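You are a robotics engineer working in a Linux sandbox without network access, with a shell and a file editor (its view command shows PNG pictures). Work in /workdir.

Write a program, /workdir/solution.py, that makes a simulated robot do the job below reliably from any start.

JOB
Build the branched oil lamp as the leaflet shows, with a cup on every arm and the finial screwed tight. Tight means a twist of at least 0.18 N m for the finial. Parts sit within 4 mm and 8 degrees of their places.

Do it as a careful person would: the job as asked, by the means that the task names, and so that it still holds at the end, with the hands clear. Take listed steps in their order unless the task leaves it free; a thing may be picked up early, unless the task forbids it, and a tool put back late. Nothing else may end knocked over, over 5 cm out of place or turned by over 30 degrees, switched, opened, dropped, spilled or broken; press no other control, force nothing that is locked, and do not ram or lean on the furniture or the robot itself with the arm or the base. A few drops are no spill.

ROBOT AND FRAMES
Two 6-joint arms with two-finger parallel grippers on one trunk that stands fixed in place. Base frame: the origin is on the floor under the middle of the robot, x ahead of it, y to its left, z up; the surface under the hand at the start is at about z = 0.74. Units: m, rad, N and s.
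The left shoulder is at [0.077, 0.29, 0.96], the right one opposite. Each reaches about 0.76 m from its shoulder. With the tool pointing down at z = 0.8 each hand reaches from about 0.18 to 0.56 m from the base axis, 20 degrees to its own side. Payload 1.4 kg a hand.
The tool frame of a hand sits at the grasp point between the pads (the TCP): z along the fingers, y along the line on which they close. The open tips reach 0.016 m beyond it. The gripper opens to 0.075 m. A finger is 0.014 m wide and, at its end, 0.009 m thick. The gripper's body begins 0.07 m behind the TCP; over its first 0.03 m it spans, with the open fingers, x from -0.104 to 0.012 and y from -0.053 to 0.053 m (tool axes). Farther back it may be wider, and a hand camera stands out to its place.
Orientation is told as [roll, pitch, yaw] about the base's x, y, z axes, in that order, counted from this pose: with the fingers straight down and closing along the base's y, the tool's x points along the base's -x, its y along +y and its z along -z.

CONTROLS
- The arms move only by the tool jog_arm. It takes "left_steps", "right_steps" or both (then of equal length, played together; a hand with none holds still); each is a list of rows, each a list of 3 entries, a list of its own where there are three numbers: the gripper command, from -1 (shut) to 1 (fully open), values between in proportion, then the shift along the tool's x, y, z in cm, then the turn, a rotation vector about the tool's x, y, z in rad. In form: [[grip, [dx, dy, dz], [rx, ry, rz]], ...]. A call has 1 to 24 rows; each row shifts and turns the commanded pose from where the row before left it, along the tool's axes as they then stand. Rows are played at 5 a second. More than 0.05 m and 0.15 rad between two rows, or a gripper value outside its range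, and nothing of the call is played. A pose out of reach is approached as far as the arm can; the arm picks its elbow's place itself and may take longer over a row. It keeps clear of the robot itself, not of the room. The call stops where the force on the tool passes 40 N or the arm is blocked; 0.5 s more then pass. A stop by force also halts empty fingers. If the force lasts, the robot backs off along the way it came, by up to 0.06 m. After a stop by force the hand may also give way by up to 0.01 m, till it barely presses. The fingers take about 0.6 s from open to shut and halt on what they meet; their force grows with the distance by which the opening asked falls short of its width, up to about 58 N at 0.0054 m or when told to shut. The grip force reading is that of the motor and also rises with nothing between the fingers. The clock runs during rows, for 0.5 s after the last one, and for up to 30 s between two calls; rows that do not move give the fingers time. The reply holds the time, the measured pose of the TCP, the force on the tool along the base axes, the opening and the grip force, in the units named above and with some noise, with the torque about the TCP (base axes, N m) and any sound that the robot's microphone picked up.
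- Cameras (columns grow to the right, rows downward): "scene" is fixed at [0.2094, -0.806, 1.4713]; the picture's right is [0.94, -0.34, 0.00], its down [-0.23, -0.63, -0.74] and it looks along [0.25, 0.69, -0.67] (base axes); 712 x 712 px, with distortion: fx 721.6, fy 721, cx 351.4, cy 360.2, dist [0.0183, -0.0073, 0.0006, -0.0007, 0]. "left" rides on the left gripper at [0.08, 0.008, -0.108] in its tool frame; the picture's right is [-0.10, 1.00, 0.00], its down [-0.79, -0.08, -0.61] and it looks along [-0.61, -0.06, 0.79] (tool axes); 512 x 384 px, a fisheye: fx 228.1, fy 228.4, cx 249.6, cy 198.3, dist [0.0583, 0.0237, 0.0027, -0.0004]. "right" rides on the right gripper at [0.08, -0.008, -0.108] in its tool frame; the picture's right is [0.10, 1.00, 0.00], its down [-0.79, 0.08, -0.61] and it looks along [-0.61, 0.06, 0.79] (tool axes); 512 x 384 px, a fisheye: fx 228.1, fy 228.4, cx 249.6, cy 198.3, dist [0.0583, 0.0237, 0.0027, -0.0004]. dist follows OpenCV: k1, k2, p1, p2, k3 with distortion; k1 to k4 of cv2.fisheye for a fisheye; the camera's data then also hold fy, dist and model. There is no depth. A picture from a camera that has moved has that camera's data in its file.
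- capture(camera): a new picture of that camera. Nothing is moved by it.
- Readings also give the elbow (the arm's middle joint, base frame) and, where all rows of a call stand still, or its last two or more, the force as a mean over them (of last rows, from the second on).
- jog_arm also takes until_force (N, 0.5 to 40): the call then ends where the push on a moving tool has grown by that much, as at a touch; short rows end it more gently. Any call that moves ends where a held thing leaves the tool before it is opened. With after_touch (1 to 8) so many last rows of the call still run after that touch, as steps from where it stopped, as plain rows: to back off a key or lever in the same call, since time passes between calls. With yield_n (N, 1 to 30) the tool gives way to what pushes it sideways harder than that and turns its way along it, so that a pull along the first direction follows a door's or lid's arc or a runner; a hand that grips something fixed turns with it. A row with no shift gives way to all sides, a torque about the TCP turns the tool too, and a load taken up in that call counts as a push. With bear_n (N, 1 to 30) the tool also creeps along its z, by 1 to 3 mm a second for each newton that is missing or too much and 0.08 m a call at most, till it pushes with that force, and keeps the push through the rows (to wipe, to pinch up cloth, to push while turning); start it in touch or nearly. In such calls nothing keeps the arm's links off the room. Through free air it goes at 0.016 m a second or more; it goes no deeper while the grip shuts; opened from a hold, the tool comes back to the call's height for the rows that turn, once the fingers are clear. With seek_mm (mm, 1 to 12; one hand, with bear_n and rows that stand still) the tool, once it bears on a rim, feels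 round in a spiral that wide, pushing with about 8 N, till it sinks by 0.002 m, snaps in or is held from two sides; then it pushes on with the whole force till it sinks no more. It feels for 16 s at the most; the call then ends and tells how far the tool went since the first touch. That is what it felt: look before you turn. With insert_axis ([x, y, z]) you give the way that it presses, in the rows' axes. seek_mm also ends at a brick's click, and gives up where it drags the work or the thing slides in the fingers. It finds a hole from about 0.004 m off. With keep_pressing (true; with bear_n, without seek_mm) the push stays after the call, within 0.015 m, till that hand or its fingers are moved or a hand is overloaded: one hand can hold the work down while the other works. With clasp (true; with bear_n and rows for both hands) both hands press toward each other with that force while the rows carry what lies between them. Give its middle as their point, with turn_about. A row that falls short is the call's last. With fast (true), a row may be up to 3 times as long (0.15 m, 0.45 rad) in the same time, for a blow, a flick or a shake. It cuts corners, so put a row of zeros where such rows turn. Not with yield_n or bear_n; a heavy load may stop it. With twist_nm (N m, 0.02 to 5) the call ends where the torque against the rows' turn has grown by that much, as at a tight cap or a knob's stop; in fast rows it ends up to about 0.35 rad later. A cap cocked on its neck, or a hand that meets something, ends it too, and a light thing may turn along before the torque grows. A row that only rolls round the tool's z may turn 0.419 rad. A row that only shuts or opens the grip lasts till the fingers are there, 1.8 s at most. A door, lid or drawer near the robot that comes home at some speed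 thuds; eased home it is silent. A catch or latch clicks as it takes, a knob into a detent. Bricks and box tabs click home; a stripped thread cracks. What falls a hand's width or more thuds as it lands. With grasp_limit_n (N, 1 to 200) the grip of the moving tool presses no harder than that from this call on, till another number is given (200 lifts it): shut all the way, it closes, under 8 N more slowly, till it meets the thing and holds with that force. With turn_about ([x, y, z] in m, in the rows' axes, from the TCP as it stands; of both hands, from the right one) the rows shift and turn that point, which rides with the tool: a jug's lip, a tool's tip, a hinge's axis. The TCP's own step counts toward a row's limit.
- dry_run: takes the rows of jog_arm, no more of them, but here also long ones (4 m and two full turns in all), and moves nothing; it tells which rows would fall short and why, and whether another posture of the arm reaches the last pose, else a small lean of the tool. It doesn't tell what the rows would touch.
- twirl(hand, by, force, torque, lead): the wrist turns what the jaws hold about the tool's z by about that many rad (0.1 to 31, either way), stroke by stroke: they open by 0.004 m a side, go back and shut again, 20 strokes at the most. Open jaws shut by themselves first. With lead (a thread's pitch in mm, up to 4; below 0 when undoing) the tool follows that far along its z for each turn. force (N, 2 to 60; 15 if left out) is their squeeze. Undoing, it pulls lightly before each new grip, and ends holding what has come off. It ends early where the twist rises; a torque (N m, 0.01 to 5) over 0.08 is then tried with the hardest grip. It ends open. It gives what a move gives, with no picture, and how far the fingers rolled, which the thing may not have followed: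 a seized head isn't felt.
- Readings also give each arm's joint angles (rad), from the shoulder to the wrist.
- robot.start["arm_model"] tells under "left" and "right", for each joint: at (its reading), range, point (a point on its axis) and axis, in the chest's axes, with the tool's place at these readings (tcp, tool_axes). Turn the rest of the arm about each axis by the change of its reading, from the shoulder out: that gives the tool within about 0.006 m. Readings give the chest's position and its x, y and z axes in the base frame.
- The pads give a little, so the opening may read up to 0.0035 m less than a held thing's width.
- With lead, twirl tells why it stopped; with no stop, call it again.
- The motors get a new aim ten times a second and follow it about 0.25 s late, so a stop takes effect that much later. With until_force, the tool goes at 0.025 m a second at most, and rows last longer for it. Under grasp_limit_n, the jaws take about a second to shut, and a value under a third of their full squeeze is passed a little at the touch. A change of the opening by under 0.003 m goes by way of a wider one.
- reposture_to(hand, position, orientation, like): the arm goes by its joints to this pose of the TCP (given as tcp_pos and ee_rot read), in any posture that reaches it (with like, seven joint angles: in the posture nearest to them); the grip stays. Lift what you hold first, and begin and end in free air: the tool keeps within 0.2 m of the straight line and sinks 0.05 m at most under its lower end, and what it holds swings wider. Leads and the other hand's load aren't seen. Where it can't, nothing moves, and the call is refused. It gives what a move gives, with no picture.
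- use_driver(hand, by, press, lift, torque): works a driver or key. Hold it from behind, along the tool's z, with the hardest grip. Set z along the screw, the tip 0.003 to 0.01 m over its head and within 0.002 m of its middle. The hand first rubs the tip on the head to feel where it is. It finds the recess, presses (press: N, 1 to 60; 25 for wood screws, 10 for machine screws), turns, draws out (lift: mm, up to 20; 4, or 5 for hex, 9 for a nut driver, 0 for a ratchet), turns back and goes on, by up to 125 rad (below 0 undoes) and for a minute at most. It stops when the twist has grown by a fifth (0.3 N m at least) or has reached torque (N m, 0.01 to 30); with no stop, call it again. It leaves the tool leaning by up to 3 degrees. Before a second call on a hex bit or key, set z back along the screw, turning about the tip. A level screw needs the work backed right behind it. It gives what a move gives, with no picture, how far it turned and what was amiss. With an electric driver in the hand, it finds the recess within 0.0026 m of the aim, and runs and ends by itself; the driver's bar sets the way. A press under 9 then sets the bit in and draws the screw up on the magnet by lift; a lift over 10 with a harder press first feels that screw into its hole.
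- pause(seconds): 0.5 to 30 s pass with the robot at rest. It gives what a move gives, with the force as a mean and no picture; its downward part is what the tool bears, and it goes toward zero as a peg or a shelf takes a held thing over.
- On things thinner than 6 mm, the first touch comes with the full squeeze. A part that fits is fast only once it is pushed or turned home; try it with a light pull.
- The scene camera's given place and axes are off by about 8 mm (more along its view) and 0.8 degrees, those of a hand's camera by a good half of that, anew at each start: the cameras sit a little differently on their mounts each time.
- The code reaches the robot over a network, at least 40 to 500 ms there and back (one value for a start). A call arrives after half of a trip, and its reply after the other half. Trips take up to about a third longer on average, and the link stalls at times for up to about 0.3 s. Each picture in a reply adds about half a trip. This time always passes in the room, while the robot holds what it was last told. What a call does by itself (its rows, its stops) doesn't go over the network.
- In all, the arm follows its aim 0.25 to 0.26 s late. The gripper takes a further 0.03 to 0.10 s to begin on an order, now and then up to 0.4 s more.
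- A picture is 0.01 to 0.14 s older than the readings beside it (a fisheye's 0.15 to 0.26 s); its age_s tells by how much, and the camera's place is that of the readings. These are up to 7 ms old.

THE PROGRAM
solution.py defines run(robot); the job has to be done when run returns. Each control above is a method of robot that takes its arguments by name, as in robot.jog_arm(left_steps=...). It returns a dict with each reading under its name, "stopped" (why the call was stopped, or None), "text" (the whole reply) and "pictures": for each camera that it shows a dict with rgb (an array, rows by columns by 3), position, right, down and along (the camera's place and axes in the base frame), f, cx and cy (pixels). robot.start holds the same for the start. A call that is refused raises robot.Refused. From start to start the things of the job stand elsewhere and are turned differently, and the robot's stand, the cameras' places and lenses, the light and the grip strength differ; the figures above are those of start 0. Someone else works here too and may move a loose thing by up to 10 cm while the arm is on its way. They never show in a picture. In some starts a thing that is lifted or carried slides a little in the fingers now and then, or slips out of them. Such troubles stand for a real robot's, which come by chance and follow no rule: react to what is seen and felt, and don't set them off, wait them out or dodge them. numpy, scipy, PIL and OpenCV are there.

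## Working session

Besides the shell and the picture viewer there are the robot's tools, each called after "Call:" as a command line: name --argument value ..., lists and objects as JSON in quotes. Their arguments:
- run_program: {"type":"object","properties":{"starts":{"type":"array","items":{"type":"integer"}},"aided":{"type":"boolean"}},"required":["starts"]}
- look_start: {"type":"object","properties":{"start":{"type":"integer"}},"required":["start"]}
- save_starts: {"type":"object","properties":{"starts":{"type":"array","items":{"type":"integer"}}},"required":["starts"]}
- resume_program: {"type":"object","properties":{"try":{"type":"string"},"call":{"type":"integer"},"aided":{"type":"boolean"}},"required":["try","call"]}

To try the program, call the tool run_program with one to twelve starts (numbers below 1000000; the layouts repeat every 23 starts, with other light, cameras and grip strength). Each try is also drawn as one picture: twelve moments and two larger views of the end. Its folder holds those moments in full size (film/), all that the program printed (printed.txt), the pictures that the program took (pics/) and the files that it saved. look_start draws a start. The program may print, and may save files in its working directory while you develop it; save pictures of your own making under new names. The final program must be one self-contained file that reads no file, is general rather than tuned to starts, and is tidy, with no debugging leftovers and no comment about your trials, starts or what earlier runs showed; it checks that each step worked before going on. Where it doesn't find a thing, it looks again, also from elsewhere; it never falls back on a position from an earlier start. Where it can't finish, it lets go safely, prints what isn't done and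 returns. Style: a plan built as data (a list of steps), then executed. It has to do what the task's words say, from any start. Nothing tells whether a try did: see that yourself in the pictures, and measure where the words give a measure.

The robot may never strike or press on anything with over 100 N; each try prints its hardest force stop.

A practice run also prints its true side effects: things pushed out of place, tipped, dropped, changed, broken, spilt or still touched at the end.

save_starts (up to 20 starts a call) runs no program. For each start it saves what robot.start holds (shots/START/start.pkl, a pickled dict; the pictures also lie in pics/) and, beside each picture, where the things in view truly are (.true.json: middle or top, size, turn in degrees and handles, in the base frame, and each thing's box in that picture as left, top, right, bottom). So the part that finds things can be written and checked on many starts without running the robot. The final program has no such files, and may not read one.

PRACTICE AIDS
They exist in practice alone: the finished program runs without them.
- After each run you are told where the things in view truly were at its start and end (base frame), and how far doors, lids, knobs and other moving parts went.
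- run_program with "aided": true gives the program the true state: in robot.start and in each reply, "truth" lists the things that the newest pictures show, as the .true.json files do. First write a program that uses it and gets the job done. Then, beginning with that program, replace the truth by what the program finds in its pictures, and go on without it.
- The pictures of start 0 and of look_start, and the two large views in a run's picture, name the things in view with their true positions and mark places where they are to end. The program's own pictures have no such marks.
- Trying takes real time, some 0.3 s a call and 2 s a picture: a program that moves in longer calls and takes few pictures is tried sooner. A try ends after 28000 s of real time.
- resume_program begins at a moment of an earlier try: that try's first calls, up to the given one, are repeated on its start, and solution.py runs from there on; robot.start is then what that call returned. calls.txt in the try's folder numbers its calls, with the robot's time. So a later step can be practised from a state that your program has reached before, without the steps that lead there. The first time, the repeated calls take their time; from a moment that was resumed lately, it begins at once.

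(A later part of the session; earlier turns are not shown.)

```bash
cd /workdir; cat v/mock2.txt; for s in 24 25; do echo "#### $s"; grep "mount finial" -A400 runs/025_start$s/log.txt | awk '/> seat right finial/{p=1} p' | grep -v "settle\|glide" | cut -c1-190 | head -110; done
```

```text
25 FAIL [mount long arm 4 of 4] calls 242 rows 2639 pics 99 cpu 28 {'slide': 2, 'pick': 6, 'hand_over': 3}
23 all calls 604 rows 6793 pics 299 cpu 77 {'pick': 24, 'tight': 27, 'put_down': 5, 'slide': 1, 'hand_over': 6}
26 all calls 569 rows 6535 pics 284 cpu 57 {'slide': 1, 'pick': 22, 'hand_over': 5, 'tight': 28, 'put_down': 3}
30 all calls 606 rows 6821 pics 300 cpu 77 {'slide': 1, 'pick': 24, 'hand_over': 6, 'tight': 29, 'put_down': 5}
31 FAIL [mount long arm 4 of 4] calls 264 rows 2927 pics 114 cpu 41 {'pick': 10, 'put_down': 4, 'tight': 6, 'slide': 1, 'hand_over': 2}
32 all calls 918 rows 9715 pics 425 cpu 233 {'pick': 49, 'put_down': 30, 'slide': 1, 'tight': 43, 'hand_over': 6}
34 all calls 570 rows 6459 pics 289 cpu 74 {'slide': 1, 'pick': 24, 'hand_over': 4, 'tight': 28, 'put_down': 5}
35 all calls 673 rows 7435 pics 313 cpu 124 {'slide': 3, 'tight': 33, 'pick': 26, 'put_down': 7, 'hand_over': 5}
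36 all calls 628 rows 7085 pics 309 cpu 105 {'pick': 26, 'put_down': 7, 'tight': 26, 'slide': 1, 'hand_over': 6}
37 all calls 614 rows 6956 pics 304 cpu 105 {'pick': 26, 'put_down': 7, 'tight': 28, 'slide': 1, 'hand_over': 5}
40 all calls 668 rows 7520 pics 320 cpu 134 {'pick': 28, 'put_down': 9, 'slide': 1, 'hand_over': 6, 'tight': 27}
41 all calls 636 rows 7162 pics 314 cpu 117 {'pick': 27, 'tight': 30, 'put_down': 8, 'slide': 1, 'hand_over': 6}
42 all calls 640 rows 7154 pics 314 cpu 56 {'pick': 28, 'put_down': 9, 'tight': 28, 'slide': 1, 'hand_over': 5}
43 all calls 593 rows 6770 pics 294 cpu 68 {'pick': 23, 'tight': 25, 'put_down': 4, 'slide': 1, 'hand_over': 6}
44 all calls 577 rows 6539 pics 289 cpu 55 {'slide': 1, 'pick': 22, 'hand_over': 6, 'put_down': 3, 'tight': 26}
45 all calls 608 rows 6864 pics 301 cpu 100 {'pick': 25, 'put_down': 6, 'tight': 29, 'slide': 1, 'hand_over': 5}
#### 24
474|1127  > seat right finial pivot -0.00 drop 0.000 tilt 10
479|1143   fit finial [-0.   0.1 -0.3 -1.1 -0.2  0. ] l=0.64 s=0.67/53 loc [1]
482|1148   fit finial [ 0.1  0.2 -0.1  0.1 -0.1  0. ] l=0.57 s=0.67/53,0.00/0 | rod [ 0.8  1.8 -0.  -0.   0.  -0. ] l=0.01 s=1.00/2,0.93/22 loc [0, 1]
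482|1148   off [-0.78 -3.93  7.86 -3.2  -0.06 -0.1 ]
488|1161   fit finial [ 0.5  2.4 -1.7  0.  -0.3 -0. ] l=0.43 s=0.52/53,0.00/0,0.39/49 | rod [ 0.2  0.1 -0.  -0.   0.  -0. ] l=-0.22 s=0.00/0,0.93/17,0.41/10 loc [0, 0, 1]
488|1161   off [ 1.16  1.39  1.37 -0.15 -0.3  -0.13]
491|1172   tap [ 5.99 -0.26] [ 6.69 -0.26 -0.87]
492|1174   tap [-5.99  0.26] [-6.8  -0.55 -0.77]
493|1176   tap [ 5.99 -0.26] [ 5.69  0.04 -0.11]
494|1178   tap [-5.99  0.26] [-5.7   0.16  0.  ]
495|1180   tap [0. 0.] [ 0.66  0.38 -2.05]
497|1190   stroke 0.0 2.29 None off [-1.47  0.79 -0.43] F [-2.4 -1.9  1.6] T [ 0.13 -0.09  0.06] 0.02 w 26.2
499|1196   pulled [-0.15 -0.26  0.71]
504|1212   regrip 30 off [-0.59  0.18 -0.95] w 26.4
505|1220   stroke 2.3 2.29 None off [-0.62  0.69 -0.91] F [-2.3 -1.7  0.1] T [ 0.11 -0.01  0.07] 0.05 w 26.4
510|1236   regrip 30 off [-0.29 -0.4  -0.09] w 26.4
511|1243   stroke 4.6 2.29 None off [0.61 0.12 0.15] F [6.4 5.7 4. ] T [-0.08  0.2   0.01] 0.01 w 26.4
516|1259   regrip 30 off [-0.07 -0.31 -0.53] w 26.2
517|1266   stroke 6.9 2.29 None off [-0.81  1.26 -0.39] F [-0.9 -2.  -0.5] T [ 0.12 -0.07  0.05] 0.02 w 26.2
522|1282   regrip 30 off [-0.79 -0.51  0.62] w 25.9
523|1289   stroke 9.2 2.29 None off [-0.58  0.77  0.56] F [-2.5 -2.2 -0.6] T [ 0.19 -0.13  0.04] -0.01 w 26.1
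528|1305   regrip 30 off [-0.68  0.38  0.17] w 25.8
529|1312   stroke 11.5 2.29 None off [ 0.73  0.41 -0.3 ] F [-2.3 -3.1 -0.6] T [ 0.19 -0.13  0.04] -0.01 w 25.8
534|1328   regrip 30 off [-0.28 -0.51  0.53] w 25.5
535|1336   stroke 13.8 2.29 None off [-0.27  0.76  0.04] F [-7.1 -6.7  0.6] T [ 0.17 -0.1   0.1 ] 0.05 w 25.5
540|1352   regrip 30 off [ 0.02 -0.22  0.79] w 25.6
541|1359   stroke 16.0 2.29 None off [0.51 0.35 0.41] F [-4.9 -4.7  0.3] T [ 0.29 -0.2   0.14] 0.05 w 25.6
546|1375   regrip 30 off [-0.59  0.77  1.03] w 26.0
547|1382   stroke 18.3 2.29 None off [ 0.22 -0.07  0.94] F [-1.3 -1.9 -0.4] T [0.01 0.06 0.03] 0.03 w 26.0
552|1398   regrip 30 off [-0.38 -0.02  1.6 ] w 25.8
553|1405   stroke 20.6 2.29 None off [0.38 0.33 1.3 ] F [-1.8 -1.8 -0.4] T [ 0.17 -0.17  0.04] -0.02 w 25.9
558|1422   regrip 30 off [-0.08 -0.71  2.36] w 26.0
559|1428   stroke 22.9 2.29 None off [ 1.15 -0.69  2.48] F [3.4 2.8 1.5] T [-0.05  0.02  0.03] 0.03 w 25.9
564|1445   regrip 30 off [-0.08 -0.82  2.01] w 25.8
565|1452   stroke 25.2 2.29 None off [-1.15  1.23  1.85] F [-3.4 -2.  -0.8] T [ 0.12 -0.1   0.05] 0.01 w 25.7
570|1468   regrip 30 off [-0.37 -0.82  2.07] w 26.3
571|1474   stroke 27.5 2.29 None off [-0.23  0.53  1.91] F [-2.4 -1.8 -0.5] T [ 0.16 -0.09  0.04] -0.00 w 26.0
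576|1491   regrip 30 off [ 0.02 -1.12  2.33] w 26.4
577|1498   stroke 29.8 2.29 None off [-0.97  1.13  2.35] F [ 0.4 -1.1 -0.4] T [0.02 0.17 0.06] 0.06 w 26.3
582|1514   regrip 30 off [-0.48 -0.72  3.48] w 26.5
583|1520   stroke 32.1 2.29 None off [-0.83  1.06  2.96] F [-2.2 -1.4 -0.3] T [ 0.13 -0.09  0.07] 0.03 w 26.5
588|1536   regrip 30 off [-0.28 -0.53  1.99] w 26.4
589|1542   stroke 34.4 2.29 None off [-0.01  0.84  1.66] F [2.3 0.9 1.3] T [0.07 0.09 0.04] 0.04 w 26.4
594|1559   regrip 30 off [-0.17 -1.03  1.5 ] w 26.2
595|1565    STOP jog_arm stopped in row 14 (right hand): the torque grew by the amount asked; t
595|1565   stroke 36.7 1.38 stopped in row 14 (right hand): the torque grew by the amount asked; the commanded pose is now the measured one off [-0.9   0.24  1.56] F [2.1 2.3 1.2] T [-0.11  
600|1579   regrip 200 off [-0.42  0.01 -0.51] w 25.6
601|1580   tighten 0.015 -0.005 off [-0.44  0.01 -0.62] F [-2.  -1.6 -0.9] T [ 0.1  -0.19  0.11] 0.11 w 25.6
602|1581   tighten 0.030 0.003 off [-0.4   0.21 -0.62] F [-1.2 -1.7 -0.4] T [-0.02 -0.18  0.12] 0.12 w 25.6
603|1582   tighten 0.045 0.014 off [-0.16 -0.29 -0.41] F [-1.6 -1.2 -0.9] T [ 0.   -0.11  0.14] 0.14 w 25.6
604|1584   tighten 0.060 0.028 off [-0.3  -0.   -0.52] F [-0.3 -1.5  0.6] T [ 0.02 -0.16  0.18] 0.18 w 25.6
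605|1585   tighten 0.075 0.045 off [-0.03 -0.51 -0.41] F [2.5 0.4 1. ] T [-0.01  0.19  0.17] 0.12 w 25.6
606|1586   tighten 0.090 0.057 off [-0.48  0.48 -0.43] F [ 0.8 -1.1  0.7] T [-0.01  0.05  0.18] 0.16 w 25.6
607|1587   tighten 0.105 0.075 off [-0.11 -0.52 -0.22] F [3.6 1.2 0.4] T [-0.05  0.06  0.17] 0.15 w 25.6
608|1588   tighten 0.120 0.091 off [-0.35 -0.04 -0.22] F [3.1 1.7 1.1] T [-0.05  0.2   0.17] 0.12 w 25.6
609|1589   tighten 0.135 0.100 off [-0.1  -0.35 -0.42] F [0.  0.3 0.6] T [-0.03 -0.1   0.17] 0.17 w 25.6
610|1590   tighten 0.150 0.112 off [-0.15 -0.65 -0.12] F [ 2.2  1.1 -0.5] T [ 0.   -0.11  0.15] 0.15 w 25.6
611|1592   tighten 0.165 0.131 off [-0.39 -0.08 -0.53] F [2.7 1.3 0.9] T [0.05 0.26 0.15] 0.09 w 25.6
612|1593    STOP jog_arm stopped in row 4 (right hand): the torque grew by the amount asked; th
612|1593   stroke 38.0 0.37 stopped in row 4 (right hand): the torque grew by the amount asked; the commanded pose is now the measured one off [-0.37  0.16 -0.85] F [-1.8  0.1  0.1] T [ 0.02
617|1606   regrip 200 off [-0.61  0.24  0.78] w 26.0
618|1607   tighten 0.015 -0.006 off [-0.12 -0.76  0.99] F [2.  0.9 2.2] T [-0.01 -0.05  0.16] 0.16 w 26.0
619|1608   tighten 0.030 -0.000 off [-0.31 -0.46  1.08] F [ 1.4 -0.4  0.9] T [-0.01  0.06  0.21] 0.19 w 26.0
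620|1609   tighten 0.045 0.012 off [-0.26 -0.27  0.98] F [1.7 0.9 2.1] T [ 0.06 -0.04  0.26] 0.26 w 26.0
621|1610   tighten 0.060 0.022 off [-0.22 -0.47  0.98] F [-3.  -2.1 -3.7] T [0.   0.03 0.25] 0.24 w 25.8
622|1612   tighten 0.075 0.043 off [-0.34 -0.18  1.08] F [1.2 0.2 0.3] T [0.03 0.13 0.22] 0.19 w 25.8
623|1613   tighten 0.090 0.055 off [-0.28  0.01  1.08] F [ 0.4 -0.5 -0.7] T [0.02 0.08 0.25] 0.23 w 25.8
624|1614   tighten 0.105 0.067 off [-0.03 -0.4   1.08] F [1.5 0.  0.2] T [-0.02  0.04  0.23] 0.22 w 25.8
625|1615   tighten 0.120 0.084 off [-0.18 -0.23  0.98] F [ 0.8  0.4 -1. ] T [-0.05  0.12  0.2 ] 0.17 w 25.7
626|1616   tighten 0.135 0.105 off [-0.08  0.27  0.87] F [-2.6 -2.1  0.5] T [ 0.06 -0.07  0.24] 0.24 w 25.7
627|1617   tighten 0.150 0.118 off [-0.03  0.06  1.08] F [2.  0.5 0. ] T [-0.06  0.04  0.24] 0.23 w 25.7
628|1618   tighten 0.165 0.130 off [0.02 0.15 1.08] F [2.4 0.5 2.1] T [0.01 0.02 0.22] 0.21 w 25.9
629|1620   tighten 0.180 0.151 off [ 0.11 -0.17  0.98] F [-2.3 -1.7  0.1] T [0.09 0.12 0.22] 0.18 w 25.9
630|1621   tighten 0.195 0.158 off [-0.07  0.22  1.07] F [ 1.8 -0.2 -0.8] T [0.03 0.24 0.25] 0.19 w 25.9
631|1622   tighten 0.210 0.173 off [0.19 0.   1.07] F [ 0.2  0.  -0.3] T [0.01 0.04 0.28] 0.26 w 25.9
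632|1623   tighten 0.225 0.191 off [0.26 0.18 1.07] F [2.1 0.3 0. ] T [0.02 0.09 0.27] 0.24 w 25.8
633|1624   tighten 0.240 0.208 off [0.33 0.06 1.27] F [6.6 2.2 3.2] T [-0.01  0.2   0.22] 0.17 w 25.6
634|1625   tighten 0.255 0.225 off [0.19 0.54 0.96] F [3.4 0.7 1.7] T [0.06 0.05 0.17] 0.15 w 25.5
635|1626   tighten 0.270 0.240 off [0.25 0.71 0.96] F [3.2 0.2 1.9] T [-0.04  0.06  0.21] 0.19 w 25.5
636|1628   tighten 0.285 0.256 off [0.1  0.79 0.96] F [1.9 1.1 0.4] T [-0.06  0.05  0.2 ] 0.19 w 25.2
637|1629   tighten 0.300 0.267 off [-0.26  1.66  0.55] F [-7. -4.  0.] T [ 0.24 -0.03  0.19] 0.18 w 25.2
638|1630   tighten 0.315 0.284 off [0.21 0.84 0.96] F [2.4 0.3 1. ] T [0.   0.07 0.2 ] 0.18 w 25.1
639|1631   tighten 0.330 0.299 off [0.38 0.72 0.76] F [-1.7 -1.4  0.2] T [ 0.08 -0.06  0.21] 0.21 w 25.1
640|1632   tighten 0.345 0.312 off [0.41 0.59 0.96] F [1.5 1.6 0.7] T [0.02 0.17 0.22] 0.17 w 24.9
641|1633   tighten 0.360 0.325 off [0.49 0.89 0.76] F [-2.9 -1.3 -1.1] T [ 0.14 -0.3   0.29] 0.29 w 24.9
642|1634   tighten 0.375 0.338 off [0.63 0.56 0.96] F [ 3.9  1.9 -0.1] T [-0.03  0.09  0.25] 0.23 w 24.9
643|1636   tighten 0.390 0.351 off [0.57 0.54 0.86] F [-1.9 -1.2 -2.1] T [-0.06  0.05  0.27] 0.26 w 24.9
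644|1637   tighten 0.405 0.363 off [0.41 0.71 0.85] F [ 0.3 -0.9  0.5] T [-0.03  0.11  0.31] 0.28 w 24.9
645|1638   tighten 0.420 0.377 off [0.57 0.69 0.85] F [2.6 2.1 2.6] T [0.03 0.13 0.32] 0.28 w 24.9
646|1639   tighten 0.435 0.389 off [0.81 0.37 1.06] F [8.4 3.8 5.1] T [-0.03  0.2   0.32] 0.27 w 24.9
647|1640   tighten 0.450 0.401 off [0.36 0.95 0.85] F [ 1.8 -0.3  0.7] T [0.   0.14 0.37] 0.33 w 24.9
648|1641    undo 0.401 0.400 F [1.5 1.9 1.6] T [-0.09  0.02 -0.03] -0.03 w 24.9
649|1642    undo 0.386 0.397 F [-9.8 -2.3 -0.2] T [-0.1  -0.27 -0.31] -0.31 w 24.9
650|1644    undo 0.371 0.390 F [-2.   1.1  0. ] T [-0.06 -0.19 -0.23] -0.23 w 24.9
651|1645    undo 0.356 0.379 F [-4.1 -0.3  0.3] T [-0.04 -0.34 -0.22] -0.22 w 24.9
652|1646    undo 0.341 0.366 F [-1.9  1.3 -0.2] T [-0.05 -0.22 -0.28] -0.28 w 24.9
653|1647    undo 0.326 0.352 F [-3.1 -0.5 -0.3] T [-0.09 -0.27 -0.25] -0.25 w 24.9
654|1648    undo 0.311 0.335 F [-1.9  0.8  0.1] T [-0.09 -0.19 -0.28] -0.28 w 24.9
655|1649    undo 0.296 0.321 F [-2.7 -0.3  0. ] T [-0.05 -0.24 -0.24] -0.24 w 24.9
656|1650    undo 0.281 0.308 F [-0.4  0.8  0. ] T [-0.01 -0.04 -0.28] -0.28 w 24.9
657|1651    undo 0.266 0.292 F [-2.5  0.5 -1. ] T [-0.05 -0.26 -0.27] -0.27 w 24.9
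658|1652    undo 0.251 0.278 F [-5.4 -0.5 -1.3] T [-0.06 -0.18 -0.25] -0.25 w 24.9
659|1654    undo 0.236 0.259 F [-3.8 -0.5 -0.9] T [-0.06 -0.3  -0.22] -0.22 w 24.9
660|1655    undo 0.221 0.245 F [-1.6 -0.1  0. ] T [-0.04 -0.06 -0.24] -0.24 w 24.9
661|1656    undo 0.206 0.229 F [-0.1  0.5  0.1] T [ 0.   -0.04 -0.27] -0.27 w 24.9
662|1657    undo 0.191 0.209 F [-2.8  0.7  0.9] T [-0.06 -0.14 -0.24] -0.24 w 24.9
663|1658    undo 0.176 0.198 F [-2.5  0.3  0.4] T [-0.01 -0.06 -0.19] -0.19 w 24.9
664|1659    undo 0.161 0.177 F [-1.8  0.5  0. ] T [-0.09 -0.26 -0.21] -0.21 w 24.9
665|1660    undo 0.146 0.165 F [3.3 2.2 2. ] T [-0.12  0.18 -0.19] -0.22 w 24.9
666|1662    undo 0.131 0.151 F [-3.2  1.   0.4] T [-0.04 -0.24 -0.22] -0.22 w 24.9
#### 25
473|1063  > seat right finial pivot -0.00 drop 0.000 tilt 18
476|1072   fit finial [ 0.  -0.8  0.6  1.2  0.1 -0. ] l=0.67 s=0.81/52 loc [1]
479|1078   fit finial [-0.1 -0.4  0.3  0.5  0.1  0. ] l=0.56 s=0.79/52,0.00/0 | rod [-1.1 -0.3 -0.   0.  -0.  -0. ] l=-0.13 s=0.33/6,0.82/22 loc [0, 1]
479|1078   off [-1.78 -0.69  9.64  1.45 -2.01 -0.04]
485|1090   fit finial [ 0.   0.6 -1.5 -1.9 -0.1 -0. ] l=0.45 s=0.60/20,0.00/0,0.43/14 | rod [-2.9 -0.3  0.   0.  -0.  -0. ] l=-0.15 s=0.00/0,0.61/5,0.47/23 loc [0, 0, 1]
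485|1090   off [ 1.33 -2.47  0.95 -0.64  1.69 -0.11]
488|1100   tap [ 6.   -0.02] [ 6.77  0.6  -0.08]
489|1102   tap [-6.    0.02] [-6.01  2.16  0.29]
490|1105   tap [ 6.   -0.02] [ 7.22  2.09 -0.15]
491|1107   tap [-6.    0.02] [-7.15  1.75 -0.38]
492|1109   tap [0. 0.] [ 0.48  0.16 -2.28]
494|1119   stroke 0.0 2.30 None off [-1.35  0.46 -0.14] F [0.7 0.6 3.4] T [ 0.13 -0.1   0.01] -0.03 w 25.6
496|1124   pulled [-0.03  0.25  0.39]
501|1140   regrip 30 off [ 0.29 -0.22 -0.83] w 25.3
502|1146   stroke 2.3 2.30 None off [-0.29  0.46 -0.8 ] F [-1.3 -2.1  0.5] T [ 0.23 -0.06  0.01] -0.05 w 25.3
507|1163   regrip 30 off [-0.1   0.47 -0.1 ] w 25.6
508|1169   stroke 4.6 2.30 None off [-0.55  0.33 -0.35] F [-2.3 -3.  -0.1] T [ 0.2  -0.13  0.02] -0.05 w 25.6
513|1185   regrip 30 off [-0.31 -0.03  0.06] w 26.0
514|1191   stroke 6.9 2.29 None off [-0.08  0.17  0.27] F [-3.  -2.7  0.2] T [ 0.18 -0.21  0.06] -0.02 w 25.6
519|1208   regrip 30 off [-0.13 -0.92 -0.85] w 26.0
520|1213   stroke 9.2 2.30 None off [-0.6   0.72 -0.66] F [-1.6 -2.9 -0.2] T [ 0.29 -0.12  0.04] -0.04 w 26.0
525|1229   regrip 30 off [-0.02 -0.32 -0.11] w 25.7
526|1235   stroke 11.5 2.30 None off [-0.41  0.42  0.17] F [-2.2 -1.3  0.6] T [ 0.15 -0.01  0.05] 0.01 w 25.7
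531|1251   regrip 30 off [ 0.16 -0.93 -0.64] w 26.3
532|1257   stroke 13.8 2.30 None off [ 0.09  0.63 -0.27] F [2.3 1.2 1.9] T [ 0.17 -0.05  0.04] -0.01 w 26.2
537|1273   regrip 30 off [-0.06 -1.26 -2.18] w 26.1
538|1279   stroke 16.1 2.30 None off [-0.71 -0.12 -2.16] F [-1.2 -0.6  0.9] T [ 0.11 -0.12 -0.03] -0.07 w 26.1
543|1295   regrip 30 off [-0.65 -1.14 -0.44] w 26.4
544|1301   stroke 18.4 2.29 None off [-1.32  1.4  -0.5 ] F [-2.  -2.  -0.5] T [0.12 0.07 0.06] 0.04 w 26.3
549|1317   regrip 30 off [ 0.34 -1.24  0.41] w 26.1
550|1323   stroke 20.7 2.29 None off [-0.22  0.55  0.27] F [-0.5 -1.5 -0.4] T [ 0.18 -0.06  0.02] -0.03 w 26.1
555|1339   regrip 30 off [ 0.39 -2.44 -0.62] w 26.5
556|1346   stroke 23.0 2.29 None off [-1.63  1.08 -0.87] F [-2.4 -2.3 -0.1] T [0.2  0.05 0.03] -0.01 w 26.5
561|1362   regrip 30 off [ 0.48 -2.52  1.11] w 26.3
562|1368   stroke 25.3 2.29 None off [-1.71  0.95  0.44] F [-3.1 -2.2  0.7] T [ 0.3  -0.1   0.03] -0.05 w 25.6
567|1384   regrip 30 off [-0.08 -1.07 -1.23] w 25.8
568|1390   stroke 27.6 2.29 None off [-2.03  1.19 -0.89] F [1.4 1.  0.6] T [0.08 0.16 0.02] 0.02 w 25.4
573|1406   regrip 30 off [-0.37 -0.57 -0.29] w 25.4
574|1412   stroke 29.8 2.29 None off [-1.21  1.35 -0.13] F [-2.1 -2.4 -0.4] T [ 0.26 -0.07 -0.02] -0.09 w 25.4
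579|1427   regrip 30 off [-0.1  -1.96 -0.2 ] w 25.5
580|1435   stroke 32.1 2.28 None off [-0.66  1.06 -0.77] F [-0.6 -1.   0.2] T [0.02 0.14 0.03] 0.03 w 25.5
585|1450   regrip 30 off [ 0.1  -1.99 -1.39] w 25.6
586|1457   stroke 34.4 2.30 None off [-0.47 -0.05 -1.55] F [2.9 3.6 2. ] T [ 0.08 -0.1  -0.04] -0.07 w 25.6
591|1472   regrip 30 off [-0.09 -1.28 -1.2 ] w 25.8
592|1478    STOP jog_arm stopped in row 12 (right hand): the torque grew by the amount asked; t
592|1478   stroke 36.7 1.25 stopped in row 12 (right hand): the torque grew by the amount asked; the commanded pose is now the measured one off [-3.16  0.15 -1.36] F [1.8 1.4 0.8] T [-0.04  
597|1492   regrip 200 off [ 0.28  0.58 -0.2 ] w 25.9
598|1493   tighten 0.015 0.005 off [ 0.07 -0.01  0.  ] F [1.4 1.2 1.1] T [-0.06  0.16  0.11] 0.05 w 25.9
599|1494   tighten 0.030 0.013 off [-0.12  0.18 -0.01] F [1.8 1.2 1.4] T [-0.05  0.18  0.17] 0.10 w 25.9
600|1495   tighten 0.045 0.030 off [-0.38  1.05  0.24] F [2.3 1.4 2.2] T [0.01 0.04 0.17] 0.15 w 25.9
601|1496   tighten 0.060 0.043 off [-0.17  0.85 -0.04] F [-0.9 -0.3 -0.1] T [ 0.06 -0.05  0.18] 0.18 w 25.9
602|1497   tighten 0.075 0.055 off [0.02 0.45 0.23] F [2.7 0.7 2.3] T [-0.01  0.26  0.22] 0.12 w 25.9
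603|1498   tighten 0.090 0.069 off [-0.53  0.92  0.04] F [2.1 0.2 0.2] T [0.1  0.   0.16] 0.15 w 25.9
604|1499   tighten 0.105 0.082 off [-0.24  0.42  0.02] F [3.3 1.1 1.4] T [-0.01  0.12  0.16] 0.11 w 25.9
605|1500   tighten 0.120 0.098 off [ 0.57  0.21 -0.17] F [-0.8 -0.4  0.5] T [ 0.09 -0.04  0.21] 0.21 w 25.9
606|1501   tighten 0.135 0.112 off [-0.1   0.9  -0.01] F [3.1 0.9 1.7] T [0.02 0.25 0.17] 0.07 w 26.0
607|1502   tighten 0.150 0.128 off [-0.18  1.08 -0.12] F [ 0.1 -0.5 -2.4] T [-0.03  0.07  0.24] 0.20 w 26.0
608|1503   tighten 0.165 0.146 off [ 0.11  0.37 -0.05] F [3.1 0.7 1.1] T [-0.04  0.3   0.17] 0.06 w 26.0
609|1506    STOP jog_arm stopped in row 5 (right hand): the torque grew by the amount asked; th
609|1506   stroke 38.0 0.60 stopped in row 5 (right hand): the torque grew by the amount asked; the commanded pose is now the measured one off [ 0.6   2.66 -0.2 ] F [-0.1 -1.7 -0.8] T [ 0.07
614|1518   regrip 200 off [ 0.09 -0.18  0.84] w 25.5
615|1520   tighten 0.015 -0.002 off [ 0.37 -0.68  0.95] F [2.8 2.1 0.8] T [-0.08  0.24  0.15] 0.06 w 25.5
616|1520   tighten 0.030 0.001 off [-0.11  0.11  0.93] F [3.3 0.9 0.6] T [0.01 0.09 0.19] 0.15 w 25.5
617|1522   tighten 0.045 0.015 off [ 0.09 -0.3   0.93] F [1.8 0.3 1.1] T [0.03 0.07 0.23] 0.19 w 25.5
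618|1523   tighten 0.060 0.020 off [ 0.   -0.1   0.91] F [3.  1.3 0.8] T [0.04 0.16 0.25] 0.18 w 25.5
619|1524   tighten 0.075 0.039 off [-0.09 -0.02  0.87] F [3.2 0.7 0.5] T [0.04 0.06 0.27] 0.23 w 25.5
620|1525   tighten 0.090 0.054 off [-0.46  0.35  0.55] F [ 1.3 -0.5 -0.4] T [0.08 0.12 0.31] 0.25 w 25.5
621|1526   tighten 0.105 0.067 off [-0.16 -0.15  0.56] F [ 0.  -0.4  0.5] T [ 0.07 -0.05  0.31] 0.31 w 25.5
622|1527   tighten 0.120 0.082 off [-0.44  0.23  0.73] F [5.1 1.3 0.3] T [-0.02 -0.11  0.28] 0.28 w 25.5
623|1528   tighten 0.135 0.097 off [-0.03 -0.47  0.64] F [1.8 0.3 0.6] T [-0.02 -0.14  0.33] 0.33 w 25.5
624|1529    more 0.127 0.097 F [-0.6 -1.4 -0.2] T [ 0.09 -0.13  0.25] 0.25 w 25.5
625|1530    more 0.147 0.108 F [2.  0.5 0.5] T [ 0.03 -0.08  0.32] 0.32 w 25.5
626|1531    more 0.167 0.125 F [ 3.1 -0.4 -0.1] T [0.01 0.06 0.32] 0.28 w 25.5
627|1532    more 0.187 0.144 F [ 3.4 -1.   0.4] T [0.07 0.04 0.35] 0.31 w 25.5
628|1533    more 0.207 0.164 F [2.8 0.1 0. ] T [ 0.05 -0.05  0.38] 0.37 w 25.5
629|1534    more 0.227 0.179 F [ 0.9 -0.6 -0.8] T [-0.03 -0.06  0.37] 0.37 w 25.5
630|1535    more 0.247 0.198 F [-1.3 -2.   1.9] T [ 0.03 -0.1   0.38] 0.38 w 25.9
631|1536    more 0.267 0.219 F [-2.5 -2.1 -0.4] T [ 0.04 -0.05  0.35] 0.34 w 25.9
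632|1537    more 0.287 0.237 F [-3.9 -3.  -1.3] T [ 0.08 -0.13  0.38] 0.38 w 25.9
633|1538    more 0.307 0.258 F [0.1 0.3 0.8] T [-0.06 -0.06  0.44] 0.44 w 25.9
634|1539    more 0.327 0.272 F [-0.2 -0.8 -0.9] T [ 0.05 -0.02  0.41] 0.39 w 26.0
635|1540    more 0.347 0.295 F [ 1.4 -0.5  0.2] T [0.02 0.02 0.46] 0.42 w 26.0
636|1541    more 0.367 0.315 F [-0.4 -1.1  0. ] T [-0.01 -0.02  0.4 ] 0.38 w 26.0
637|1542    more 0.387 0.338 F [2.8 0.3 1.6] T [-0.03  0.01  0.4 ] 0.38 w 26.1
638|1543    more 0.407 0.351 F [-1.  -1.3 -0.6] T [-0.04  0.    0.43] 0.41 w 26.1
639|1544    more 0.427 0.375 F [-0.8 -1.8  0.3] T [-0.02 -0.02  0.41] 0.39 w 26.1
640|1545    more 0.447 0.388 F [-3.4 -3.9 -3.5] T [0.06 0.07 0.55] 0.49 w 26.1
641|1546    more 0.467 0.418 F [ 0.5 -0.4  0.3] T [-0.01  0.09  0.42] 0.37 w 26.0
642|1547    more 0.487 0.436 F [ 0.6 -1.1  0.1] T [-0.01  0.06  0.41] 0.37 w 26.0
642|1547   end [  0.6    0.04   1.07  -0.85  -0.62 -25.27]
647|1551   fit finial [-0.3 -0.5  0.2  0.1 -0.2 -0.7] l=0.66 s=0.70/97,0.83/71 loc [0, 0]
647|1551   sits [-0.27 -0.06  0.75 -0.41 -0.36 -1.25]
647|1551    done real 1417 cpu 76 rss 453
647|1551    true off [('foot', array([ -0.3,  -2.2, -97.4])), ('finial', None)]
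647|1551 == tighten the finial
647|1551 == inspect the lamp
656|1573    done real 1429 cpu 77 rss 453
656|1573    true off [('foot', array([ -0.3,  -2.2, -97.4]))]
656|1573 PRINT undone [] 0
656|1573 end real 1429 wait 1288 cpu 77
```

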